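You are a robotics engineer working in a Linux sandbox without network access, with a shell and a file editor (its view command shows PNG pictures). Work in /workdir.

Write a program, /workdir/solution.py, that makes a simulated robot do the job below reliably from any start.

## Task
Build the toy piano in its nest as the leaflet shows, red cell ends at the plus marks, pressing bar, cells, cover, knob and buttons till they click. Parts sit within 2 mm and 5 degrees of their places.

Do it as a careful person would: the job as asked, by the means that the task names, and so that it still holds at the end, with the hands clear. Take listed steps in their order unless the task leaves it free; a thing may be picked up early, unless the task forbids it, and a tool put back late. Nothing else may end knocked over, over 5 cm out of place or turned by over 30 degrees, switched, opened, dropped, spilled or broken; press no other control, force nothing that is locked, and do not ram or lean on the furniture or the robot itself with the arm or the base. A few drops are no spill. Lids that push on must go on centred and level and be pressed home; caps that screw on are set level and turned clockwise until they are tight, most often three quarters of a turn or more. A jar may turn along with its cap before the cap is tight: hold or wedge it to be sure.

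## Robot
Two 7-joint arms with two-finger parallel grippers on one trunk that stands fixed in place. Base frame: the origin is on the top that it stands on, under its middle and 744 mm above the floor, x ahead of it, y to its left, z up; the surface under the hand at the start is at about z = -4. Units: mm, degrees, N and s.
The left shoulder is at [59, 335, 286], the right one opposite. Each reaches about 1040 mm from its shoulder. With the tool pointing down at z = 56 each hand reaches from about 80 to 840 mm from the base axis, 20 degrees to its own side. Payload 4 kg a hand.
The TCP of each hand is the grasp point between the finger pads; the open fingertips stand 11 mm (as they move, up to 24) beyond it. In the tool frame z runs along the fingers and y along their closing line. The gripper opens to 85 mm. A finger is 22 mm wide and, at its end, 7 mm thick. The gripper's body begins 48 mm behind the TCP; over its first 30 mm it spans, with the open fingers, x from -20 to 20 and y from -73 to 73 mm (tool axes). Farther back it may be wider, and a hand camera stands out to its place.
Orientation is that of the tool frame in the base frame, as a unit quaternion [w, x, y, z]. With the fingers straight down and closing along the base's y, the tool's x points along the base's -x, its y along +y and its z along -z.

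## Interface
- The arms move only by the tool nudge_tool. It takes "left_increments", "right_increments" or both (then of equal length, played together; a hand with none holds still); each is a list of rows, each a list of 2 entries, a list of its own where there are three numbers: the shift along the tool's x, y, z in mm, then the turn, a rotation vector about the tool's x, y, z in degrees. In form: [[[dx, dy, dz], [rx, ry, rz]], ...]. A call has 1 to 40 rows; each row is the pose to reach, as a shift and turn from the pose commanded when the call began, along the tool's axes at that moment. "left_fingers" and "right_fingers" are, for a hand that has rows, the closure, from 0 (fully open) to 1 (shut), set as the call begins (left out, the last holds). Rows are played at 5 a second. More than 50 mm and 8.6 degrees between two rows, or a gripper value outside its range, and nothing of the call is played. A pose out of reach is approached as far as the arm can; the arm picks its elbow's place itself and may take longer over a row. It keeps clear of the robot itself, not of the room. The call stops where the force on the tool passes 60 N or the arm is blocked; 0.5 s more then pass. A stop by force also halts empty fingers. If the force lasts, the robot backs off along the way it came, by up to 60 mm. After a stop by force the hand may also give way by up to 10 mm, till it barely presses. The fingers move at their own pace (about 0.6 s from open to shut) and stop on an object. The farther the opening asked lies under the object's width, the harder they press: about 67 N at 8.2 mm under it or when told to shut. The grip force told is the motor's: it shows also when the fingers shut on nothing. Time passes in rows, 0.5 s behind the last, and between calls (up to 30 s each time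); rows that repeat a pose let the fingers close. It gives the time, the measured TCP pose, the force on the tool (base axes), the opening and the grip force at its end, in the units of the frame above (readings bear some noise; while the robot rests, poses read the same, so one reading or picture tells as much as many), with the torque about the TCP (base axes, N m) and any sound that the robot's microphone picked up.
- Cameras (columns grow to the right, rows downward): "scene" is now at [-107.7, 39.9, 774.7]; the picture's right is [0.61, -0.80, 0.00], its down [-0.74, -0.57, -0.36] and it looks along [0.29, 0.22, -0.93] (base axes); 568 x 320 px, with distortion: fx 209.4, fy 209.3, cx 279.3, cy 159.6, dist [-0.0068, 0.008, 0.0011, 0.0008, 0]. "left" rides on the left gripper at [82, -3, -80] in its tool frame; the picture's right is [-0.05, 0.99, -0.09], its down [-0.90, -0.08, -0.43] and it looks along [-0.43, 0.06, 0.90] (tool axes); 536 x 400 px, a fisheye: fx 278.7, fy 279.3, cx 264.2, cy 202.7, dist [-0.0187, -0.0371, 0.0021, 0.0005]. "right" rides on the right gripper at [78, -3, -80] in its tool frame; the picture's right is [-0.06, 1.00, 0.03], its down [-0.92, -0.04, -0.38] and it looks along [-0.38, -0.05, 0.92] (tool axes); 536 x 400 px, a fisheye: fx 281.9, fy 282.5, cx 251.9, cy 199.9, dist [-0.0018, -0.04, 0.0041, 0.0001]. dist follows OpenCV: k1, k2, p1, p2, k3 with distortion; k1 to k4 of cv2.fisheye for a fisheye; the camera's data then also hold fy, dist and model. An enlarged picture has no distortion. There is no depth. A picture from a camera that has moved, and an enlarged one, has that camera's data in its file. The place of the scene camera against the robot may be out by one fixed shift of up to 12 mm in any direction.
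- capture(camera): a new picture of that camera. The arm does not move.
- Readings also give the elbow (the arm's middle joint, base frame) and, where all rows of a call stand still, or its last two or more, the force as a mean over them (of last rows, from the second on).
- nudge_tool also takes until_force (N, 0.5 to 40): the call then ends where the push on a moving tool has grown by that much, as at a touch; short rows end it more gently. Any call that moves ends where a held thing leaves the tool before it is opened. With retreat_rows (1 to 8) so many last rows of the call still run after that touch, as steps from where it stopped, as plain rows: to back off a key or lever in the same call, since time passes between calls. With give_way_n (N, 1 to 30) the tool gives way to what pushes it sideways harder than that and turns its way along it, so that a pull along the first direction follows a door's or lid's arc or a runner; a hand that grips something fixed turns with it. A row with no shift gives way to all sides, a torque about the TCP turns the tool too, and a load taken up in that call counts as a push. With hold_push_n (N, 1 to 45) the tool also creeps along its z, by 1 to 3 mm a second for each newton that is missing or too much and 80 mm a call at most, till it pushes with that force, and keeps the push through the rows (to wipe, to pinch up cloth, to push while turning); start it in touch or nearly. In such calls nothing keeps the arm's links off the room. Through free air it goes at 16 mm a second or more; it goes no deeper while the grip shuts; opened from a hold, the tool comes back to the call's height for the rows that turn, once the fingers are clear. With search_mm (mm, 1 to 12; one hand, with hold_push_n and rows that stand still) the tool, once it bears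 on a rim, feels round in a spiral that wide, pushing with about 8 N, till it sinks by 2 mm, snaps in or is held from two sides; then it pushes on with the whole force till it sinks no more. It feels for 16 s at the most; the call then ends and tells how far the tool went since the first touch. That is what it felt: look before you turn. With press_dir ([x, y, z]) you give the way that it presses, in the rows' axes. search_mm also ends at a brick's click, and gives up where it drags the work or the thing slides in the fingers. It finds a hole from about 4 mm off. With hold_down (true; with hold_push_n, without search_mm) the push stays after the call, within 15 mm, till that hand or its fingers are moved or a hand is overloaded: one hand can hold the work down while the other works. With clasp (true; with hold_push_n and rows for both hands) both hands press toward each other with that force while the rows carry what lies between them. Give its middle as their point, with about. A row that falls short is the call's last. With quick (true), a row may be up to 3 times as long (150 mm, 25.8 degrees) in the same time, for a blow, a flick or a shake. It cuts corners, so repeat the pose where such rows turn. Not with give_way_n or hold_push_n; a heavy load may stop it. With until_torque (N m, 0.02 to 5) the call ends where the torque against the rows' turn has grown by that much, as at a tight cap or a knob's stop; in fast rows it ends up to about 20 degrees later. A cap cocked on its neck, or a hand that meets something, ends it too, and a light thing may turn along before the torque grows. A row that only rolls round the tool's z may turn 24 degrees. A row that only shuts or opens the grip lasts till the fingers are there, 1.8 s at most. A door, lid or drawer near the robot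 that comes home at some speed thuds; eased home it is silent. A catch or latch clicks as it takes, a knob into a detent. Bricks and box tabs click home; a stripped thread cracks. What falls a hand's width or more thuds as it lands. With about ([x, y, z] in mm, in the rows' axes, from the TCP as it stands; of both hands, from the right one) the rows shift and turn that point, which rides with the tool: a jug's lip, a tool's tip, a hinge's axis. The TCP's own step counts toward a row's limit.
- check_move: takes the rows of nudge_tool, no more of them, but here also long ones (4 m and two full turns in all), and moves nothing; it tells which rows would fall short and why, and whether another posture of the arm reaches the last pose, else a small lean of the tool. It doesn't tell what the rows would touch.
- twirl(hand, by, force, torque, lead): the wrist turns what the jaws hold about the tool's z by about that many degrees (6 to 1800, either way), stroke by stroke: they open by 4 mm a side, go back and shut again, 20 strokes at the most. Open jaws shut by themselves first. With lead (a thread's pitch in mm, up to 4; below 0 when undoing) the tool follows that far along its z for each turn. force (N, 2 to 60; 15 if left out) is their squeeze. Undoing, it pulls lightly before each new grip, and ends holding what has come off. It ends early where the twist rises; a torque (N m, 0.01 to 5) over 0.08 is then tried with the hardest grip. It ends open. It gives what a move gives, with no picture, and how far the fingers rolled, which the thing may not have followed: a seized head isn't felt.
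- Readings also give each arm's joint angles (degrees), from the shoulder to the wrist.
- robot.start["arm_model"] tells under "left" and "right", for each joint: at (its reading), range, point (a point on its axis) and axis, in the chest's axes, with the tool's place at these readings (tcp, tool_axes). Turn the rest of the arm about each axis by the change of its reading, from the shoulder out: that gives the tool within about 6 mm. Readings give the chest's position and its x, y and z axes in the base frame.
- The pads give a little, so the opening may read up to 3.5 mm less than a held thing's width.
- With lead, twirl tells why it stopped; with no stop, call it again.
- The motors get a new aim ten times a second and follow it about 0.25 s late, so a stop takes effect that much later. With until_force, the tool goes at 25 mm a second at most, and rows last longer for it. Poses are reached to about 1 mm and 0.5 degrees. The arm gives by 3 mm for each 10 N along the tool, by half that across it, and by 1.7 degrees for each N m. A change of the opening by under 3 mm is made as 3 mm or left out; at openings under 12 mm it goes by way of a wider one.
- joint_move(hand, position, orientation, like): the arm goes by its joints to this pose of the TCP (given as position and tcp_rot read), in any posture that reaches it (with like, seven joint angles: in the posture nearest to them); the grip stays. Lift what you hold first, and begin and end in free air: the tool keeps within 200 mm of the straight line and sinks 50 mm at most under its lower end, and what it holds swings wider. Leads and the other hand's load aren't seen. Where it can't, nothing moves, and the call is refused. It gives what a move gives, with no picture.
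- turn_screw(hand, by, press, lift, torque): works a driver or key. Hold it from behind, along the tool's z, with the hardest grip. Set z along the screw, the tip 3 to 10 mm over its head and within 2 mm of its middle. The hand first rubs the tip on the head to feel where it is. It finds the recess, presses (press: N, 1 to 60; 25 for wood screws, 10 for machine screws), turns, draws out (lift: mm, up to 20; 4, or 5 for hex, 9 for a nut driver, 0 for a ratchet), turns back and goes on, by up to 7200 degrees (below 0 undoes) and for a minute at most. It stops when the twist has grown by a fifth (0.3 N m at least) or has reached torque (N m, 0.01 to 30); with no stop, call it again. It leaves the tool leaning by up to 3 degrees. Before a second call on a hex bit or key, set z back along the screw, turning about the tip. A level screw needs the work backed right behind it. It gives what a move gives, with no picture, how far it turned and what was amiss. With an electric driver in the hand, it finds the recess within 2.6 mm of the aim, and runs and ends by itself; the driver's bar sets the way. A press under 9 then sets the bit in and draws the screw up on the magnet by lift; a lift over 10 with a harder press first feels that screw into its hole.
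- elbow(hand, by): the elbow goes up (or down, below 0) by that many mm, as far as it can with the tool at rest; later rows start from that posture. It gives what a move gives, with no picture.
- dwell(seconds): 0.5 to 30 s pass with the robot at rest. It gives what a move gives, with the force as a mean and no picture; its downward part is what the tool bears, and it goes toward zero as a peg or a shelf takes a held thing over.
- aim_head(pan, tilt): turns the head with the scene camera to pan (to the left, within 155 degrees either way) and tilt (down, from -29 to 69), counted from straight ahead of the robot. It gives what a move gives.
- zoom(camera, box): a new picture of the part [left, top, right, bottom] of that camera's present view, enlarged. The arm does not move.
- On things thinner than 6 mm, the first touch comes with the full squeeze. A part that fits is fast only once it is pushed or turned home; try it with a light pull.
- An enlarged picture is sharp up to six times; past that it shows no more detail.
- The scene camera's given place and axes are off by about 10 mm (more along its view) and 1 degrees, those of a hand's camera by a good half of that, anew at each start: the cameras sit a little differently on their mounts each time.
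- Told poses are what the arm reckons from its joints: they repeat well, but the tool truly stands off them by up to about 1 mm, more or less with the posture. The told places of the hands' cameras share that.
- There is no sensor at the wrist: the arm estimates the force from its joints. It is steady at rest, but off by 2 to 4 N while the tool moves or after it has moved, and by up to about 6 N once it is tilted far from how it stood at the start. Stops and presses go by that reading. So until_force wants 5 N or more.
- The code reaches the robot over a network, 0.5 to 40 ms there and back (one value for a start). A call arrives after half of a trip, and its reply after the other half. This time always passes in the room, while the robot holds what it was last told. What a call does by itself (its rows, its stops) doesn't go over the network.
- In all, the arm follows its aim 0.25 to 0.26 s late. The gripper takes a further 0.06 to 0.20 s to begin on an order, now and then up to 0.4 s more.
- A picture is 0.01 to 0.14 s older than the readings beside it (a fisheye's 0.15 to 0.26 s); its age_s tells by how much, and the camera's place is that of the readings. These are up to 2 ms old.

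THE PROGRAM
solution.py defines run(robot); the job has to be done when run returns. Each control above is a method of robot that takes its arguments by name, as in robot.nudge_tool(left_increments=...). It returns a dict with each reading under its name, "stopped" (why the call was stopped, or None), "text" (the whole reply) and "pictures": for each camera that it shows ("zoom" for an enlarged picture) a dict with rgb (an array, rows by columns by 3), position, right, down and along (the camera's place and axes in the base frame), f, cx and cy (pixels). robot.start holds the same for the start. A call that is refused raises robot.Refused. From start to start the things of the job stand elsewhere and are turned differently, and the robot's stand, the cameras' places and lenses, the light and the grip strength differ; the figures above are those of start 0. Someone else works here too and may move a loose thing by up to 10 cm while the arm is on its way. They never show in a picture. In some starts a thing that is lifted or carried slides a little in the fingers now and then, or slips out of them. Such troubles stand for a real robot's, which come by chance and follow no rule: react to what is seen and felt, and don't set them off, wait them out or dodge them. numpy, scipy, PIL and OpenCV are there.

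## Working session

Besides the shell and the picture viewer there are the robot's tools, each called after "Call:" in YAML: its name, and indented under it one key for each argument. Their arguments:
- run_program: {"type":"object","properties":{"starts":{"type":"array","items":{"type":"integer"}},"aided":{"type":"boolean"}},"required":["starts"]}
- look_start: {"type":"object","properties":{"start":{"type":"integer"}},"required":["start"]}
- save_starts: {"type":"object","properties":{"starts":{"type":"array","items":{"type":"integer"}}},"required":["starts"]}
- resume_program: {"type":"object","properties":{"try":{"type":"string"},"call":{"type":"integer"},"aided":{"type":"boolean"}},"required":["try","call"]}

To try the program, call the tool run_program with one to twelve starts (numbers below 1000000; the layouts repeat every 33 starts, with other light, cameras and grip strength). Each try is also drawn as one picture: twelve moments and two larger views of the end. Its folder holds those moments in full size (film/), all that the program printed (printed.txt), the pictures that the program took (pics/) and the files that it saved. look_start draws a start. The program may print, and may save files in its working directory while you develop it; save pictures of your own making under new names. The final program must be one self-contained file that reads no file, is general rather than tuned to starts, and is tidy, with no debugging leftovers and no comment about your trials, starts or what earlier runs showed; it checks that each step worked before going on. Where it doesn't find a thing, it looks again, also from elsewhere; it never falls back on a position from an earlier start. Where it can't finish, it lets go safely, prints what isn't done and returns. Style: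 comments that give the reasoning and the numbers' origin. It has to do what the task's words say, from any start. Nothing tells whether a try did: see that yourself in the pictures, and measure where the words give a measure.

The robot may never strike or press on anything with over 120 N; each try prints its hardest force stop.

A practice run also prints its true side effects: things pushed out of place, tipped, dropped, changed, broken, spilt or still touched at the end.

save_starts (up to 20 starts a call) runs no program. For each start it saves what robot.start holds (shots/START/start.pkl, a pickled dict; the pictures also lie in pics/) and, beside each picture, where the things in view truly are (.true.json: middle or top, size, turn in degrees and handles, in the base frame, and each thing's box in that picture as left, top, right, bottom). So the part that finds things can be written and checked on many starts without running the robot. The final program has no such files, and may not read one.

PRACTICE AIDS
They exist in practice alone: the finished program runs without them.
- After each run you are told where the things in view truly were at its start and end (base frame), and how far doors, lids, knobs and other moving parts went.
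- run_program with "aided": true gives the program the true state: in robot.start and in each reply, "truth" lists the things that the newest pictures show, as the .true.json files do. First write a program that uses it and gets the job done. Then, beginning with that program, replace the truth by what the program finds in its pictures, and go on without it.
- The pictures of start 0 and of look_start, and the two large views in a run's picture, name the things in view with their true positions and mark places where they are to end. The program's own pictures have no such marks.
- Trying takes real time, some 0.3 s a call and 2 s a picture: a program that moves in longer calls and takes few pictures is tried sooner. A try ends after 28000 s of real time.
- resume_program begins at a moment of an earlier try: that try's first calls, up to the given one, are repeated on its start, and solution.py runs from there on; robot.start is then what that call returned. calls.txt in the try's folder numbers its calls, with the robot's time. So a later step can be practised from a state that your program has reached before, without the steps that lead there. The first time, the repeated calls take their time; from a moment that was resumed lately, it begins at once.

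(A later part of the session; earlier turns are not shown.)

View /workdir/v/a.png

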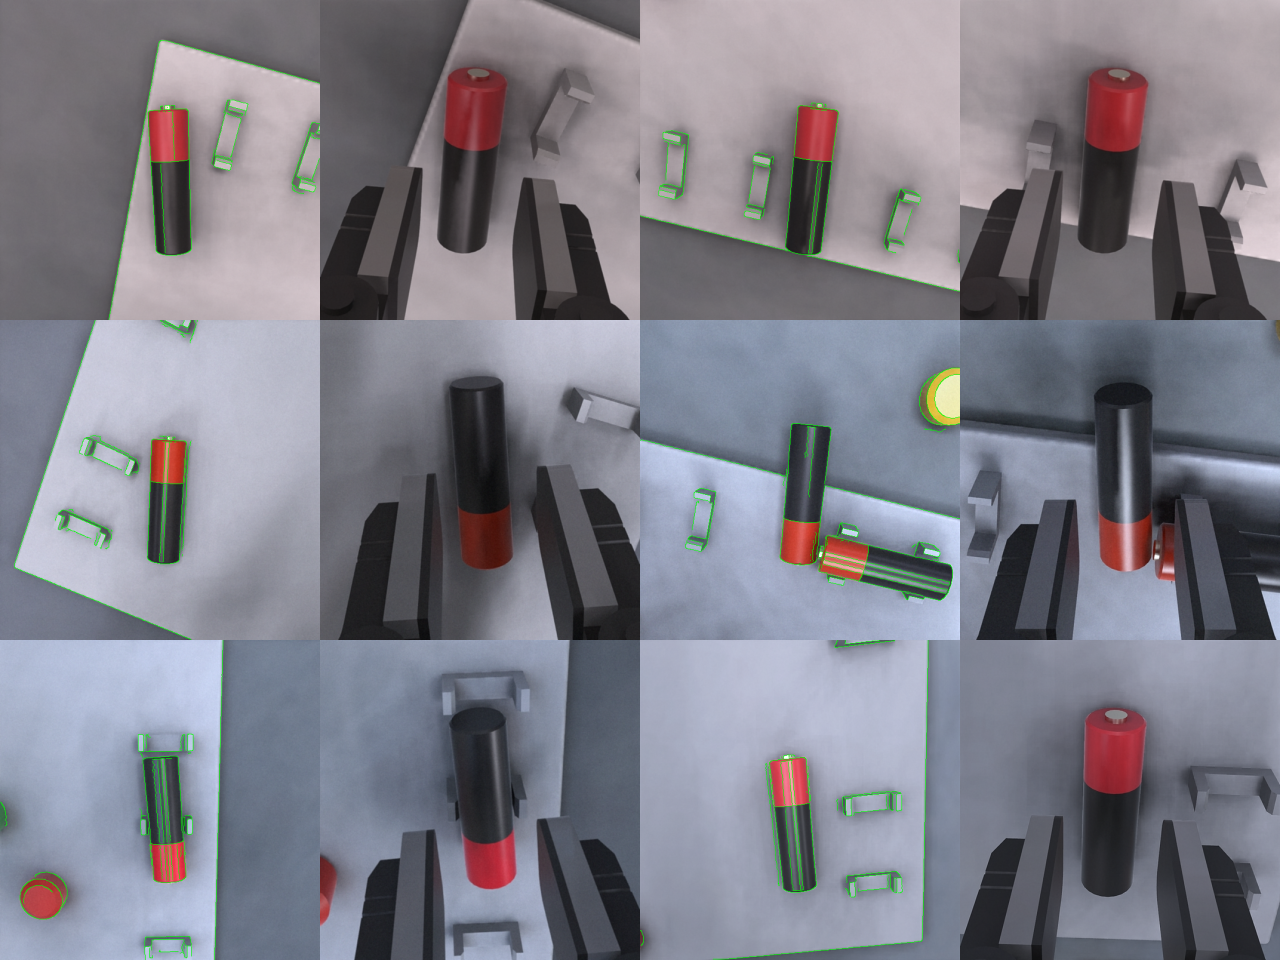

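```bash
cd /workdir; cat src/i_find.py src/k_search.py
```

```text
# ---------------------------------------------------------------------------
# Spotting the parts in a picture of the table.
# ---------------------------------------------------------------------------
def colouring(kind, hue):
    """The kind's colours (a hue, "dark", "grey" or "light"), each with the solids that have it."""
    solids = kind.shape.solids()
    if kind is CELL:
        red, black = Shape(), Shape()
        red.drum((7.9, 0, 0), 7.13, 16.1, axis=0)
        black.drum((-25.2, 0, 0), 7.13, 33.1, axis=0)
        return [(HUES["red"], red.solids()), ("dark", black.solids())]
    if kind is SPEAKER:
        # Its glossy top shows anything from black to light grey.
        return [("grey", solids)]
    return [({BOARD: 152, STRIP: "dark", BAR: "dark", COVER: "light"}.get(kind, hue), solids)]


def outlines(view, kind, hue, table, scale, middle, reach):
    """Places within reach of the middle where that kind's silhouette fits the colours of the view."""
    level = table + kind.rest
    size = np.ptp(kind.shape.corners(), axis=0)
    if kind is SPEAKER:
        rings = Plan(view, level + size[2], middle, reach + size[0], 1).rings(size[0] / 2 * scale, 6)
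        return [Body(kind.shape, shift(*place, level), scale, score ** 2) for place, score in rings]
    plan = Plan(view, level + 4, middle, reach + size.max() / 2, 2 if size.max() > 80 else 1.2)
    colours = colouring(kind, hue)
    extent = np.array(plan.valid.shape[::-1]) * plan.cell
    regions = [(plan.origin + extent / 2, extent.max() / 2, 8)]
    if not isinstance(colours[0][0], str):
        # Only around patches of its colour, unless one is so large (the base, the nest) that it may be joined to that.
        patches = (plan.lay(view.tint(colours[0][0])) > 0.5) & plan.valid
        _, _, stats, middles = cv2.connectedComponentsWithStats(patches.astype(np.uint8))
        share = stats[1:, cv2.CC_STAT_AREA] * plan.cell ** 2 / (size[0] * size[1])
        regions = [(*regions[0][:2], 3)] * int(kind is KEY and any(share > 1.5)) + [
            (plan.origin + place * plan.cell, min(0.7 * size.max(), 75), 1) for place in middles[1:][(share > 0.15) & (share < 3)]]
    if not regions:
        return []
    layers = [(plan.sources(view.darkness() * (1 if colour == "dark" else -1), 0.06) if isinstance(colour, str)
               else plan.sources(view.tint(colour), 0.08), solids) for colour, solids in colours]
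    # From one turn to the next, the far end moves by about 4 mm.
    yaws = [0] if kind.repeat == ROUND else np.arange(0, 180 if kind is COVER else kind.repeat, 500 / size.max())
    found = [body for place, leeway, count in regions
             for body in match_outline(plan, layers, Body(kind.shape, shift(*place, level), scale), leeway, yaws, count)]
    return found + [replace(body, pose=body.pose @ flat(0, 2, 0, 180)) for body in found if kind is COVER]


def purity(view, kind, hue, body):
    """From 0 to 1, how far the body's silhouette has the kind's colours and a band around it has not."""
    px = view.f / view.project(body.middle)[1]
    result = 1.0
    for colour, solids in colouring(kind, hue):
        mask = view.silhouette([body.world(corners) for corners in solids])
        depth, distance = (cv2.distanceTransform(m, cv2.DIST_L2, 3) / px for m in (mask, 1 - mask))
        inside, band = (depth > 2) & view.open, (distance > 2.5) & (distance < 5) & view.open
        if inside.sum() < 8 or band.sum() < 8:
            return 0.0
        if colour == "grey":
            result *= np.mean(view.chroma()[inside] < 0.5)
        elif isinstance(colour, str):
            shade = view.darkness() * (1 if colour == "dark" else -1)
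            coloured = view.chroma() > 0.5
            unlike = (shade < np.percentile(shade[inside], 30) - 0.1) | coloured
            # Rubber or a glossy cell may be of much the same grey as the table.
            result *= max(unlike[band].mean(), 0.6 * (colour == "dark")) * (1 - coloured[inside].mean())
        else:
            tint = view.tint(colour)
            result *= tint[inside].mean() * max(0.0, 1 - 2 * tint[band].mean())
    return float(result)


def hue_of(view, body, part):
    """The mean hue of those of a key's pixels that have about the part's. Overexposed, orange turns yellow."""
    if part.kind is KEY:
        weights = view.silhouette([body.world(corners) for corners in body.shape.solids()]) * view.tint(part.hue)
        weights = weights * np.where(view.smooth.max(2) < 245, 1, 0.02)
        return part.hue + np.sum(weights * wrap(view.hsv[..., 0] - part.hue)) / (weights.sum() + 1)
    return None


def freedom(kind, across, up, angle):
    """Doubts for a fit, without the turn that a round part does not show."""
    return across, across, up, angle * (kind is not CELL), angle, angle * (kind.repeat != ROUND), 0


def best_fit(kind, body, views, doubt, others=(), **options):
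    """Like fit; for the plain bar, slid to where its ends are; for the limp strip, with the bend that suits it best."""
    if kind is BAR:
        rough = fit(body, views, doubt, others, **options)
        # Its sides match anywhere along it, so only its ends and holes count here.
        ends = [fit(Body(body.shape.crosswise(0.05), rough.pose @ shift(X * x), rough.scale), views,
                    (0.7, 0.3, 0, 0, 0, 0, 0), others, widths=(0.5, 0.3, 0.2)) for x in span(10, 1)]
        best = max(ends, key=lambda end: (end.score - 0.4) * end.count - 0.5 * gap(end.pose, body.pose)[0])
        return fit(replace(rough, pose=best.pose), views, doubt, others, widths=(0.5, 0.3, 0.2))
    if kind is not STRIP:
        return fit(body, views, doubt, others, **options)
    fits = {}
    for curls in (range(-30, 16, 5), None):
        best = max(fits, key=lambda curl: fits[curl].score, default=0)
        for curl in curls or (best - 2, best - 1, best + 1, best + 2):
            fits[curl] = fit(replace(body, shape=strip_shape(curl)), views, doubt, others, **options)
    return max(fits.values(), key=lambda found: found.score)


def second_opinion(kind, body, start, spread, views, doubt, others=()):
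    """A poor fit may have caught on the wrong edges; a wider search from the start replaces it if that is clearly better."""
    if body.score > 0.85:
        return body
    other = best_fit(kind, shaken(start, views, spread), views, doubt, others, widths=(0.8, 0.5, 0.3, 0.2))
    return other if other.score > body.score + 0.04 else body


def pinned_down(kind, body, view):
    """The body fitted to one view, from a place good to 3 mm across the line of sight.

    Its height stays, and its scale takes up the error in that.
    """
    swing = 0 if kind.repeat == ROUND else min(np.degrees(6 / kind.size), 9)
    lean = min(600 / kind.size, 10)
    doubt, widths = (5, 5, 0, lean * (kind is not CELL), lean, swing, 0.03), (1.2, 0.8, 0.5, 0.3, 0.2)
    found = [fit(centred(body), [view], doubt, widths=widths,
                 search=(span(3, 1), span(3, 1), 0, 0, 0, np.unique(swing * span(1, 0.25)), 0))]
    if kind.long:
        slid = fit(replace(found[0], shape=body.shape.crosswise(0.85)), [view], (30, 0, 0, 0, 0, 0, 0.03), widths=(0.8, 0.5),
                   search=(span(35, 0.5), 0, 0, 0, 0, 0, span(0.03, 0.005)))
        found = [fit(centred(rough), [view], doubt, widths=widths[1:])
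                 for rough in (replace(slid, shape=body.shape), between_ends(body, view))]
    found = [replace(body, score=body.score * marks_found(kind, body, [view], (0.5, 0.5, 0, 0, 0, 0, 0))) for body in found]
    return max(found, key=lambda body: body.score)


def between_ends(body, view):
    """The long body with each end sought by itself: the shadow beside it can mislead by its whole width."""
    edges, half = visible_edges(body, view), body.shape.rows[:, 0].max()
    x = edges.points[:, 0] / half
    slopes = np.stack([view.project(body.world(edges.points + axis))[0] - edges.uv for axis in (X, Y)], axis=-1)
    grid = np.dstack(np.meshgrid(span(36, 0.75), span(21, 0.75)))
    ends = []
    for chosen in (x < -0.85, x > 0.85):
        end = replace(edges, uv=edges.uv[chosen], normal=edges.normal[chosen], mm_per_px=edges.mm_per_px[chosen])
        scores = closeness(end, slopes[chosen] @ grid.reshape(-1, 2).T, 0.8).sum(0).reshape(grid.shape[:2])
        ends.append([grid[row, column] for (column, row), _ in peaks_of(np.float32(scores), 25, 4)])
    pairs = np.array([(a, b) for a, b in itertools.product(*ends)])
    moves = pairs.mean(1).T + x[:, None, None] * (pairs[:, 1] - pairs[:, 0]).T / 2
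    scores = (1 + 3 * (np.abs(x) > 0.85)) @ closeness(edges, slopes @ moves, 0.8) * (np.ptp(pairs[..., 0], axis=1) < 0.08 * half)
    a, b = (body.world((side * half + dx, dy, 0)) for side, (dx, dy) in zip((-1, 1), pairs[np.argmax(scores)]))
    return replace(body, pose=flat(*(a + b) / 2, np.degrees(np.arctan2(*(b - a)[1::-1]))), scale=np.linalg.norm(b - a) / 2 / half)


def marks_found(kind, body, views, doubt, others=()):
    """Any long shadow has two straight sides; the ends, holes, pads and domes of both halves tell a long part."""
    result = 1.0
    if kind.long:
        marks = body.shape.crosswise(0.05)
        for half in (marks.only(marks.rows[:, 0] < 0), marks.only(marks.rows[:, 0] > 0)):
            shown = max(np.mean(view.sees(body.world(half.rows[:, :3]))) for view in views)
            found = fit(replace(body, shape=half), views, doubt, others, widths=(doubt[0], 0.4, 0.2))
            result *= shown * found.score + (1 - shown) * 0.55
    return result


def spot(view, part, table, scale, middle, reach, hints=()):
    """The things in the view that look like that part; true ones score 0.4 or more."""
    found, kind = [], part.kind
    for rough in outlines(view, kind, part.hue, table + 12 * part.astray, scale, middle, reach) + list(hints):
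        if rough.score > 0.25 and view.sees(rough.middle[None])[0]:
            body = pinned_down(kind, rough, view)
            if part.astray and body.score < 0.55:
                # A part that has fallen may lie on any face, so its colour and rough outline have to do.
                body = replace(rough, score=0.45 + 0.2 * body.score)
            likeness = min(rough.score / 0.65, 1) * purity(view, kind, part.hue, body)
            score = body.score * likeness ** (0.5 if kind.long or part.astray else 1)
            if score > 0.2:
                found.append(replace(body, score=score, scale=scale, hue=hue_of(view, body, part)))
    return found


def attitudes(kind):
    """Turns from standing upright to the ways in which a fallen part may lie."""
    if kind.repeat == ROUND:
        return [np.eye(4), DOWN] + [turn(Z * yaw) @ turn(X * tilt) for yaw in range(0, 360, 30) for tilt in (40, 90, 140)]
    # A cell looks the same all round, and the bar the same from below.
    rolls = {CELL: [0], COVER: [0], BAR: range(-60, 120, 30)}.get(kind, range(0, 360, 30))
    return [turn((Y if kind is KEY else X) * roll) for roll in rolls]


def fallen(views, part, guess, piano):
    """The part, lying anyhow within some 40 mm of the guess, from views from several sides."""
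    kind = part.kind
    level = guess.pose[2, 3] - kind.rest
    roughs = [(rough.score * (0.1 + purity(view, kind, part.hue, rough)), rough, view) for view in views
              for rough in outlines(view, kind, part.hue, level, guess.scale, guess.middle, 30) if apart(rough, guess) < 70]
    roughs = sorted(roughs, key=lambda rough: -rough[0])[:4] + [(0, guess, views[0])]
    swing = min(1000 / kind.size, 15)
    spread = np.array([4 + 10 * kind.long, 4, 10, 10, 15 if kind is KEY else swing, swing / 2])
    found = [replace(guess, score=1.0)]
    for (_, rough, view), attitude in itertools.product(roughs, attitudes(kind)):
        pose = turned(rough, attitude).pose
        # The least sure direction is the line of sight.
        axes = shift(rough.middle) @ toward(view.eye - rough.middle) @ turn(Z * yaw_of(rough.pose))
        found.append(shaken(replace(rough, pose=pose, pivot=inv(pose) @ axes, shape=kind.laid), views, spread))

    def merit(body):
        """A wrong face may match as well as the right one, but with fewer edges."""
        colour = np.mean([purity(view, kind, part.hue, body) for view in views])
        return (body.score - 0.45) * np.sqrt(body.count) * min(colour + 0.05, 0.4)

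    found.sort(key=lambda body: -body.score)
    for keep, refit in ((36, fit), (6, partial(best_fit, kind))):
        found = [refit(centred(body), views, freedom(kind, 2, 2, 8), [piano]) for body in found[:keep]]
        found.sort(key=merit, reverse=True)
    body, marks = max(((body, marks_found(kind, body, views, (1.5, 1.5, 3, 5, 3, 1, 0), [piano])) for body in found),
                      key=lambda pair: merit(pair[0]) * pair[1])
    if kind is CELL:
        body.pose = body.pose @ turn(X * -np.degrees(np.arctan2(body.pose[2, 1], body.pose[2, 2])))
    if kind is BAR and body.pose[:3, 2] @ guess.pose[:3, 2] < -0.5:
        body = turned(body, DOWN)
    colour = max(purity(view, kind, part.hue, body) for view in views)
    # A pose that is mostly hidden has few edges to miss.
    shown = body.count / sum(len(visible_edges(body, view).index) + 1 for view in views)
    return replace(body, score=body.score * marks * min(colour / 0.3, 1) * min(shown / 0.5, 1), hue=hue_of(views[0], body, part))


# ---------------------------------------------------------------------------
# Keeping track of what lies where on the table.
# ---------------------------------------------------------------------------
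class Table:
    def __init__(self, arms, base, parts):
        self.arms, self.room, self.base, self.parts = arms, arms[0].room, base, parts
        # The bench ends about 620 mm to the left of the base and 370 before it; the wall is 420 behind it.
        grid = np.array(list(itertools.product(span(600, 40), span(360, 40) + 30, [-FLOOR_HEIGHT])))
        points = apply(base.pose, grid)
        self.points = points[[self.room.clearance(np.append(p, 0)[None]) > -20 for p in points]]
        self.unseen = np.ones(len(self.points))
        self.sightings = {part.looks: [] for part in parts}     # the best first
        self.refuted = {part.looks: [] for part in parts}       # those that a closer look did not bear out
        self.key_hues = []
        # Where both arms reach, from x = 0 to 800 and y = -550 to 550 in cells of 2 mm: whether it looked bare.
        self.bare = np.zeros((400, 550), bool)

    @cached_property
    def lookouts(self):
        """Poses high above the table, each with the points that its camera sees steeply, past the fingers."""
        found = []
        for arm, bearing, radius, spin, tilt in itertools.product(
                self.arms, range(-90, 91, 18), (260, 380, 500, 620), (0, 80, -80, 155, -155), (0, 20)):
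            T = arm.charted([bearing, radius, self.room.table + 270, 0, 0, spin]) @ turn(Y * tilt)
            if arm.posture(T) and arm.clearance(T, WIDE) > 30:
                camera = T @ arm.mount
                q = apply(inv(camera), self.points)
                ray = unit(self.points - camera[:3, 3])
                found.append((arm, T, (np.abs(q[:, :2]).max(1) < 0.68 * q[:, 2]) & (ray[:, 2] < -0.75)
                              & (ray @ T[:3, 0] > -0.6 * ray @ T[:3, 2])))
        return found

    def survey(self, weights):
        """Takes the picture that shows most of the weighted, unseen points for the least travel, if there is one."""
        wanted = weights * self.unseen
        arm, T, seen = max(self.lookouts, key=lambda c: c[2] @ wanted / (c[0].effort(c[1]) + 30 + 15 * c[0].parked))
        if seen @ wanted < 0.5:
            return False
        self.lookouts = [c for c in self.lookouts if c[1] is not T]
        with suppress(Setback):
            arm.travel(T, WIDE)
            view = arm.look(apply(arm.pose @ arm.mount, around(Z, 0.78)))
            self.unseen[seen] = 0
            self.note(view, view.on_level(view.centre - (0, 60), self.room.table), 300)
        return True

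    def note(self, view, middle, reach):
        """Looks in the view for bare table, and for the parts that have not yet been seen clearly."""
        x, y = np.indices(self.bare.shape)
        uv = view.project(np.dstack([2 * x, 2 * y - 550, 0 * x + self.room.table]))[0]
        shown = view.shows(uv) & (sample(cv2.erode(np.uint8(view.open), np.ones((15, 15))), uv) > 0)
        self.bare[shown] = sample(cv2.dilate(np.uint8(view.steps | (view.chroma() > 0.5)), np.ones((5, 5))), uv)[shown] == 0
        waiting = [part for part in self.parts if not part.seated]
        for looks, part in {part.looks: part for part in waiting[::-1]}.items():
            known = self.sightings[looks]
            if sum(body.score > 0.7 and self.could_be(part, body) for body in known) < sum(other.looks == looks for other in waiting):
                found = spot(view, part, self.room.table, self.base.scale, middle, reach)
                found = [body for body in found if self.loose(part, body)]
                self.key_hues += [body.hue for body in found if part.kind is KEY and body.score > 0.6]
                known += found
                known.sort(key=lambda body: -body.score)
                known[:] = [body for i, body in enumerate(known) if all(apart(body, other) > 11 for other in known[:i])]
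        for part in waiting:
            self.tune(part)

    @property
    def hue_shift(self):
        """The hues of all keys are shifted alike, by up to half of the step from red to orange."""
        shifts = span(15, 1)
        misses = np.abs(wrap(np.subtract.outer(np.subtract.outer(self.key_hues, shifts), list(HUES.values())))).min(2)
        return shifts[np.argmin(np.sum(np.minimum(misses, 12) ** 2, axis=0) + shifts ** 2 / 4)]

    def tune(self, part):
        """Sets the hues in which a key is sought; for one that may have fallen on the base, short of the base's."""
        if part.kind is KEY:
            part.hue = HUES[part.colour] + self.hue_shift
            step = wrap(self.base.hue - part.hue)
            if part.astray and 8 < abs(step) < 34:
                part.hue += step / 2 - np.copysign(17, step)

    def could_be(self, part, body):
        """Whether a key's hue is nearer to that part's than to any other key's."""
        return body.hue is None or part.colour == min(HUES, key=lambda name: abs(wrap(body.hue - self.hue_shift - HUES[name])))

    def look_about(self, arm, body):
        """A thing that was moved lies within 100 mm; all else may have changed as well."""
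        self.unseen[:] = 1
        self.note(arm.look(around(body.middle, 110 + body.size / 2)), body.middle, 130)

    def loose(self, part, body):
        """Whether it is neither printed on a leaflet nor built in; the ends of two cells in line look like one more."""
        seated = [Body(part.kind.shape, shift(self.base.world(other.seat[:3, 3])) @ turn(rotvec(self.base.pose)))
                  for other in self.parts if other.seated and other.looks == part.looks]
        return (self.room.clearance(np.append(body.middle, 0)[None]) > -12
                and not any(covers(other, body, 8) and abs(other.pose[:3, 0] @ body.pose[:3, 0]) > 0.97 for other in seated))

    def forget(self, body):
        """Drops the sightings of anything at the body's place: look-alikes go with the thing itself."""
        for known in self.sightings.values():
            known[:] = [other for other in known if not covers(body, other)]

    def credit(self, part, body):
        """A sighting's score; less where a closer look found nothing, where another part fits better, or far from a fall."""
        rivals = [other for looks, known in self.sightings.items() for other in known
                  if looks[0] != part.kind.name and other.score > body.score]
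        doubts = (sum(covers(other, body) for other in rivals) + 2 * (not self.could_be(part, body))
                  + sum(covers(other, body, 14) for other in self.refuted[part.looks]))
        return body.score * 0.6 ** doubts / (1 + part.astray * apart(body, part.body or self.base) / 400)

    def next_sighting(self, part):
        """The likeliest place of the part. If none is known, looks around its last place first, then everywhere."""
        known, credit = self.sightings[part.looks], partial(self.credit, part)
        for _ in range(3):
            for reach in (130, 300, np.inf):
                near = np.linalg.norm(self.points - (part.body or self.base).middle, axis=1) < reach
                while max(map(credit, known), default=0) < 0.33 and self.survey(near):
                    pass
            if known:
                return known.pop(int(np.argmax([credit(body) for body in known])))
            self.unseen[:] = 1
            part.astray = True
        raise Lost(f"the {part.name} is nowhere to be seen")

    def neighbours(self, body):
        return [other for known in self.sightings.values() for other in known
                if other.score > 0.6 and 14 < apart(body, other) < 160]

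    def free_spots(self, part, attitude):
        """Poses on bare table, with room for the fingers, for the part lying so; the handiest for both arms first."""
        shape = part.kind.laid
        corners = apply(attitude, shape.corners() * self.base.scale)
        lo, hi = corners.min(0), corners.max(0)
        resting = shift(-(lo[0] + hi[0]) / 2, -(lo[1] + hi[1]) / 2, -lo[2]) @ attitude
        if part.kind.long and part.home is not None:
            yield from (part.home @ turn(Z * yaw) @ resting for yaw in (0, 180))
        spots = [shift(x, y, self.room.table) for x in range(160, 660, 25) for y in range(-400, 401, 25)]
        spots.sort(key=lambda T: max(abs(np.linalg.norm((T[:3, 3] - arm.shoulder)[:2]) - 440) for arm in self.arms))
        margin = 20 if max(hi - lo) < 110 else 10
        patch = np.array(list(itertools.product(*(span((b - a) / 2 + margin, 2) for a, b in zip(lo[:2], hi)), [0])))
        # The cover's top is as plain as the table.
        taken = [self.base] + [body for known in self.sightings.values() for body in known if body.score > 0.5]
        for T, yaw in itertools.product(spots, range(0, 360, 30)):
            x, y, _ = apply(T @ turn(Z * yaw), patch).T
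            pose = T @ turn(Z * yaw) @ resting
            if (self.bare[np.int32(x / 2), np.int32(y / 2 + 275)].all()
                    and not any(covers(body, Body(shape, pose)) for body in taken)):
                yield pose


def covers(body, other, margin=5):
    """Whether the other one's middle lies on the body, seen from above."""
    lo, hi = body.shape.corners()[[0, -1], :2]
    return bool(np.all(np.abs(body.local(other.middle)[:2] - (lo + hi) / 2) < (hi - lo) / 2 + margin))
```

```bash
cd /workdir; cat src/a_geom.py src/b_shape.py; cat dev/ed.py
```

```text
import copy
import itertools
from contextlib import suppress
from dataclasses import dataclass, field, replace
from functools import cache, cached_property, partial

import cv2
import numpy as np
from scipy.optimize import least_squares, linear_sum_assignment
from scipy.spatial.transform import Rotation

# ---------------------------------------------------------------------------
# Poses. A pose is a 4 x 4 matrix in mm; angles are in degrees.
# ---------------------------------------------------------------------------
X, Y, Z = np.eye(3)


def unit(v):
    return v / np.maximum(np.linalg.norm(v, axis=-1, keepdims=True), 1e-12)


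def wrap(angle):
    return (np.asarray(angle) + 180.0) % 360.0 - 180.0


def shift(x, y=None, z=None):
    T = np.eye(4)
    T[:3, 3] = x if y is None else (x, y, z)
    return T


def turn(rotvec):
    T = np.eye(4)
    T[:3, :3] = cv2.Rodrigues(np.radians(np.asarray(rotvec, float)))[0]
    return T


def inv(T):
    U = np.eye(4)
    U[:3, :3] = T[:3, :3].T
    U[:3, 3] = -T[:3, :3].T @ T[:3, 3]
    return U


def apply(T, points):
    return np.asarray(points, float) @ T[:3, :3].T + T[:3, 3]


def rotvec(T):
    return Rotation.from_matrix(T[:3, :3]).as_rotvec(degrees=True)


def yaw_of(T):
    return float(np.degrees(np.arctan2(T[1, 0], T[0, 0])))


def tilt_of(T):
    return float(np.degrees(np.arccos(np.clip(T[2, 2], -1, 1))))


def flat(x, y, z, yaw):
    return shift(x, y, z) @ turn(Z * yaw)


def toward(direction):
    """The least turn that takes z to that direction."""
    axis = np.cross(Z, unit(direction))
    return turn(unit(axis) * np.degrees(np.arctan2(np.linalg.norm(axis), unit(direction)[2])))


def gap(A, B):
    """Distance and angle between two poses."""
    return np.linalg.norm(A[:3, 3] - B[:3, 3]), np.linalg.norm(rotvec(inv(A) @ B))


def blend(A, B, t):
    T = A @ turn(rotvec(inv(A) @ B) * t)
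    T[:3, 3] = A[:3, 3] * (1 - t) + B[:3, 3] * t
    return T


# ---------------------------------------------------------------------------
# Wire models: points along the edges of a thing, and the solids that hide them.
# ---------------------------------------------------------------------------
class Shape:
    """Each edge point has a place, a tangent, the normals of its two faces and a rounding radius.

    Opposite normals mark the axis of a cylinder, whose outline depends on the eye.
    """

    def __init__(self, step=1.5):
        self.step = step
        self.rows = np.zeros((0, 14))
        self.boxes = []
        self.drums = []
        self.bounds = None
        self.spine = np.zeros((1, 3))       # points along x of a shape that is bent up or down

    def add(self, place, tangent, n1, n2, radius=0.0, side=0.0):
        columns = [np.broadcast_to(np.asarray(a, float), place.shape) for a in (place, tangent, n1, n2)]
        self.rows = np.vstack([self.rows, np.hstack(columns + [np.tile([radius, side], (len(place), 1))])])

    def line(self, a, b, n1=Z, n2=Z, radius=0.0, side=0.0, step=None):
        a, b = np.array(a, float), np.array(b, float)
        count = max(1, int(np.linalg.norm(b - a) / (step or self.step) + 0.37))
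        t = (np.arange(count)[:, None] + 0.5) / count
        self.add(a + t * (b - a), unit(b - a), n1, n2, radius, side)

    def circle(self, centre, r, slope1=90, slope2=90, axis=2, rounding=0.0, arc=(0, 360)):
        """A face's slope is its normal's angle: 0 outward, 90 along the axis, 180 inward."""
        w, u, v = np.roll(np.eye(3), -axis, axis=0)
        count = max(8, int(np.radians(arc[1] - arc[0]) * r / self.step + 0.37))
        t = np.radians(arc[0] + (arc[1] - arc[0]) * (np.arange(count)[:, None] + 0.5) / count)
        out = u * np.cos(t) + v * np.sin(t)
        n1, n2 = (out * np.cos(a) + w * np.sin(a) for a in np.radians([slope1, slope2]))
        self.add(np.array(centre, float) + r * out, np.cross(w, out), n1, n2, rounding)

    def hole(self, x, r, depth):
        self.circle((x, 0, depth), r, 90, 180)
        self.circle((x, 0, 0), r, -90, -90)

    def outline(self, corners):
        for a, b in zip(corners, corners[1:] + corners[:1]):
            self.line(a, b, step=0.8)

    def box(self, lo, hi, rounding=0.0, foot=True, edges=True, step=None):
        ends = np.array([lo, hi], float)
        self.boxes.append((ends[0] + 0.3 * rounding, ends[1] - 0.3 * rounding))
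        if not edges:
            return
        for k, a, b in itertools.product(range(3), (0, 1), (0, 1)):
            i, j = (k + 1) % 3, (k + 2) % 3
            n1, n2 = np.eye(3)[i] * (2 * a - 1), np.eye(3)[j] * (2 * b - 1)
            if (n1 + n2)[2] < 0 and not foot:
                continue
            edge = ends.copy()
            edge[:, i], edge[:, j] = ends[a, i], ends[b, j]
            edge[:, k] += (rounding, -rounding)
            self.line(*edge, n1, n2, rounding, step=step)

    def drum(self, foot, r, length, axis=2, solid=True, step=None):
        foot, w = np.array(foot, float), np.eye(3)[axis]
        for side in (-1, 1):
            self.line(foot, foot + w * length, w, -w, r, side, step)
        if solid:
            self.drums.append((foot, r, length, axis))

    def pin(self, x, y, z0, z1, r, tip_r, cone):
        """A peg with a conical tip."""
        self.drum((x, y, z0), r, z1 - z0 - cone, step=1.0)
        self.circle((x, y, z1), tip_r, 90, 30)

    def joined(self, other, offset):
        """This shape together with another one at that offset."""
        both = Shape()
        both.rows = np.vstack([self.rows, other.rows + np.pad(offset, (0, 11))])
        both.boxes = self.boxes + [(lo + offset, hi + offset) for lo, hi in other.boxes]
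        both.drums = self.drums + [(foot + offset, *rest) for foot, *rest in other.drums]
        return both

    def only(self, chosen):
        part = copy.copy(self)
        part.rows = self.rows[chosen]
        return part

    def crosswise(self, least):
        """Only the edges that run across x: they alone tell where a long part begins and ends."""
        return self.only(np.abs(self.rows[:, 4]) > least)

    def solids(self):
        """For each solid, points whose hull it is."""
        found = [np.array(list(itertools.product(*zip(lo, hi)))) for lo, hi in self.boxes]
        t = np.linspace(0, 2 * np.pi, 16, endpoint=False)[:, None]
        for foot, r, length, axis in self.drums:
            w, u, v = np.roll(np.eye(3), -axis, axis=0)
            ring = foot + r * (u * np.cos(t) + v * np.sin(t))
            found.append(np.vstack([ring, ring + w * length]))
        return found

    def corners(self):
        """The corners of the box around all solids."""
        if self.bounds is None:
            points = np.vstack(self.solids())
            self.bounds = np.array(list(itertools.product(*zip(points.min(0), points.max(0)))))
        return self.bounds

    @property
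    def size(self):
        return float(np.linalg.norm(np.ptp(self.corners(), axis=0)))

    def seen_from(self, eye):
        """The points as they show from there, whether a face shows there, and whether they are outline."""
        place, tangent, n1, n2 = (self.rows[:, i:i + 3] for i in (0, 3, 6, 9))
        radius, side = self.rows[:, 12:13], self.rows[:, 13]
        core = place - radius * (n1 + n2)
        ray = eye - core
        ray -= tangent * np.sum(ray * tangent, axis=1, keepdims=True)
        front1, front2 = (np.sum(ray * n, axis=1) > radius[:, 0] for n in (n1, n2))
        across = np.cross(tangent, unit(ray))
        across *= np.where(side != 0, side, np.sign(np.sum(across * (n1 + n2), axis=1)))[:, None]
        lean = np.minimum(radius / np.linalg.norm(ray, axis=1, keepdims=True), 1.0)
        across = across * np.sqrt(1 - lean ** 2) + unit(ray) * lean
        outline = (side != 0) | (front1 != front2)
        points = core + radius * np.where(outline[:, None], across, unit(n1 + n2))
        return points, np.where(side != 0, lean[:, 0] < 1, front1 | front2), outline

    def hides(self, points, eye, margin=-0.15):
        """Whether the solids, grown by the margin, lie between the points and the eye."""
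        ray = eye - points
        ray[np.abs(ray) < 1e-9] = 1e-9
        hidden = np.zeros(len(points), bool)
        least, most = np.vstack([points, eye]).min(0) - margin, np.vstack([points, eye]).max(0) + margin
        for lo, hi in self.boxes:
            if (lo > most).any() or (hi < least).any():
                continue
            a, b = (lo - margin - points) / ray, (hi + margin - points) / ray
            hidden |= np.maximum(np.minimum(a, b).max(1), 0) < np.minimum(np.maximum(a, b).min(1), 1)
        for foot, r, length, axis in self.drums:
            rest = [k for k in range(3) if k != axis]
            if (foot - r > most)[rest].any() or (foot + r < least)[rest].any():
                continue
            p, d = (points - foot)[:, rest], ray[:, rest]
            dd = np.sum(d * d, axis=1)
            middle = -np.sum(p * d, axis=1) / dd
            half = np.sqrt(np.maximum(middle ** 2 - (np.sum(p * p, axis=1) - (r + margin) ** 2) / dd, 0))
            a = (foot[axis] - margin - points[:, axis]) / ray[:, axis]
            b = (foot[axis] + length + margin - points[:, axis]) / ray[:, axis]
            enter = np.maximum(np.maximum(np.minimum(a, b), middle - half), 0)
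            hidden |= enter < np.minimum(np.minimum(np.maximum(a, b), middle + half), 1)
        return hidden


@dataclass
class Body:
    """A shape at a pose, with its scale and, once fitted, the share of its edge points that were found."""
    shape: Shape
    pose: np.ndarray
    scale: float = 1.0
    score: float = 0.0
    count: int = 0
    pivot: np.ndarray = field(default_factory=lambda: np.eye(4))    # the axes along which a fit moves it
    hue: float = None

    def local(self, points):
        return apply(inv(self.pose), points) / self.scale

    def world(self, points):
        return apply(self.pose, np.asarray(points, float) * self.scale)

    def carried(self, T):
        return replace(self, pose=T @ self.pose)

    def pose_at(self, x):
        """The pose that a bent body would have if it ran straight on from x."""
        low, mid, high = np.interp((x - 5, x, x + 5), self.shape.spine[:, 0], self.shape.spine[:, 2])
        return (self.pose @ shift(np.array([x, 0, mid]) * self.scale) @ turn(Y * np.degrees(np.arctan2(low - high, 10)))
                @ shift(X * -x * self.scale))

    @property
    def middle(self):
        return self.world(self.shape.corners().mean(0))

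    @property
    def size(self):
        return self.shape.size


def apart(a, b):
    """How far apart two bodies' middles are, seen from above."""
    return float(np.linalg.norm((a.middle - b.middle)[:2]))


def sub(p,*pairs):
    p='/workdir/'+(p if '/' in p else 'src/'+p); s=open(p).read()
    for a,b in zip(pairs[::2],pairs[1::2]):
        if '.....' in a:
            x,y=a.split('.....'); assert s.count(x)==1,(p,x,s.count(x)); i=s.index(x); j=s.index(y,i+len(x)) if y else len(s); s=s[:i]+b+s[j:]
        else:
            assert s.count(a)==1,(p,a,s.count(a)); s=s.replace(a,b)
    open(p,'w').write(s)
```

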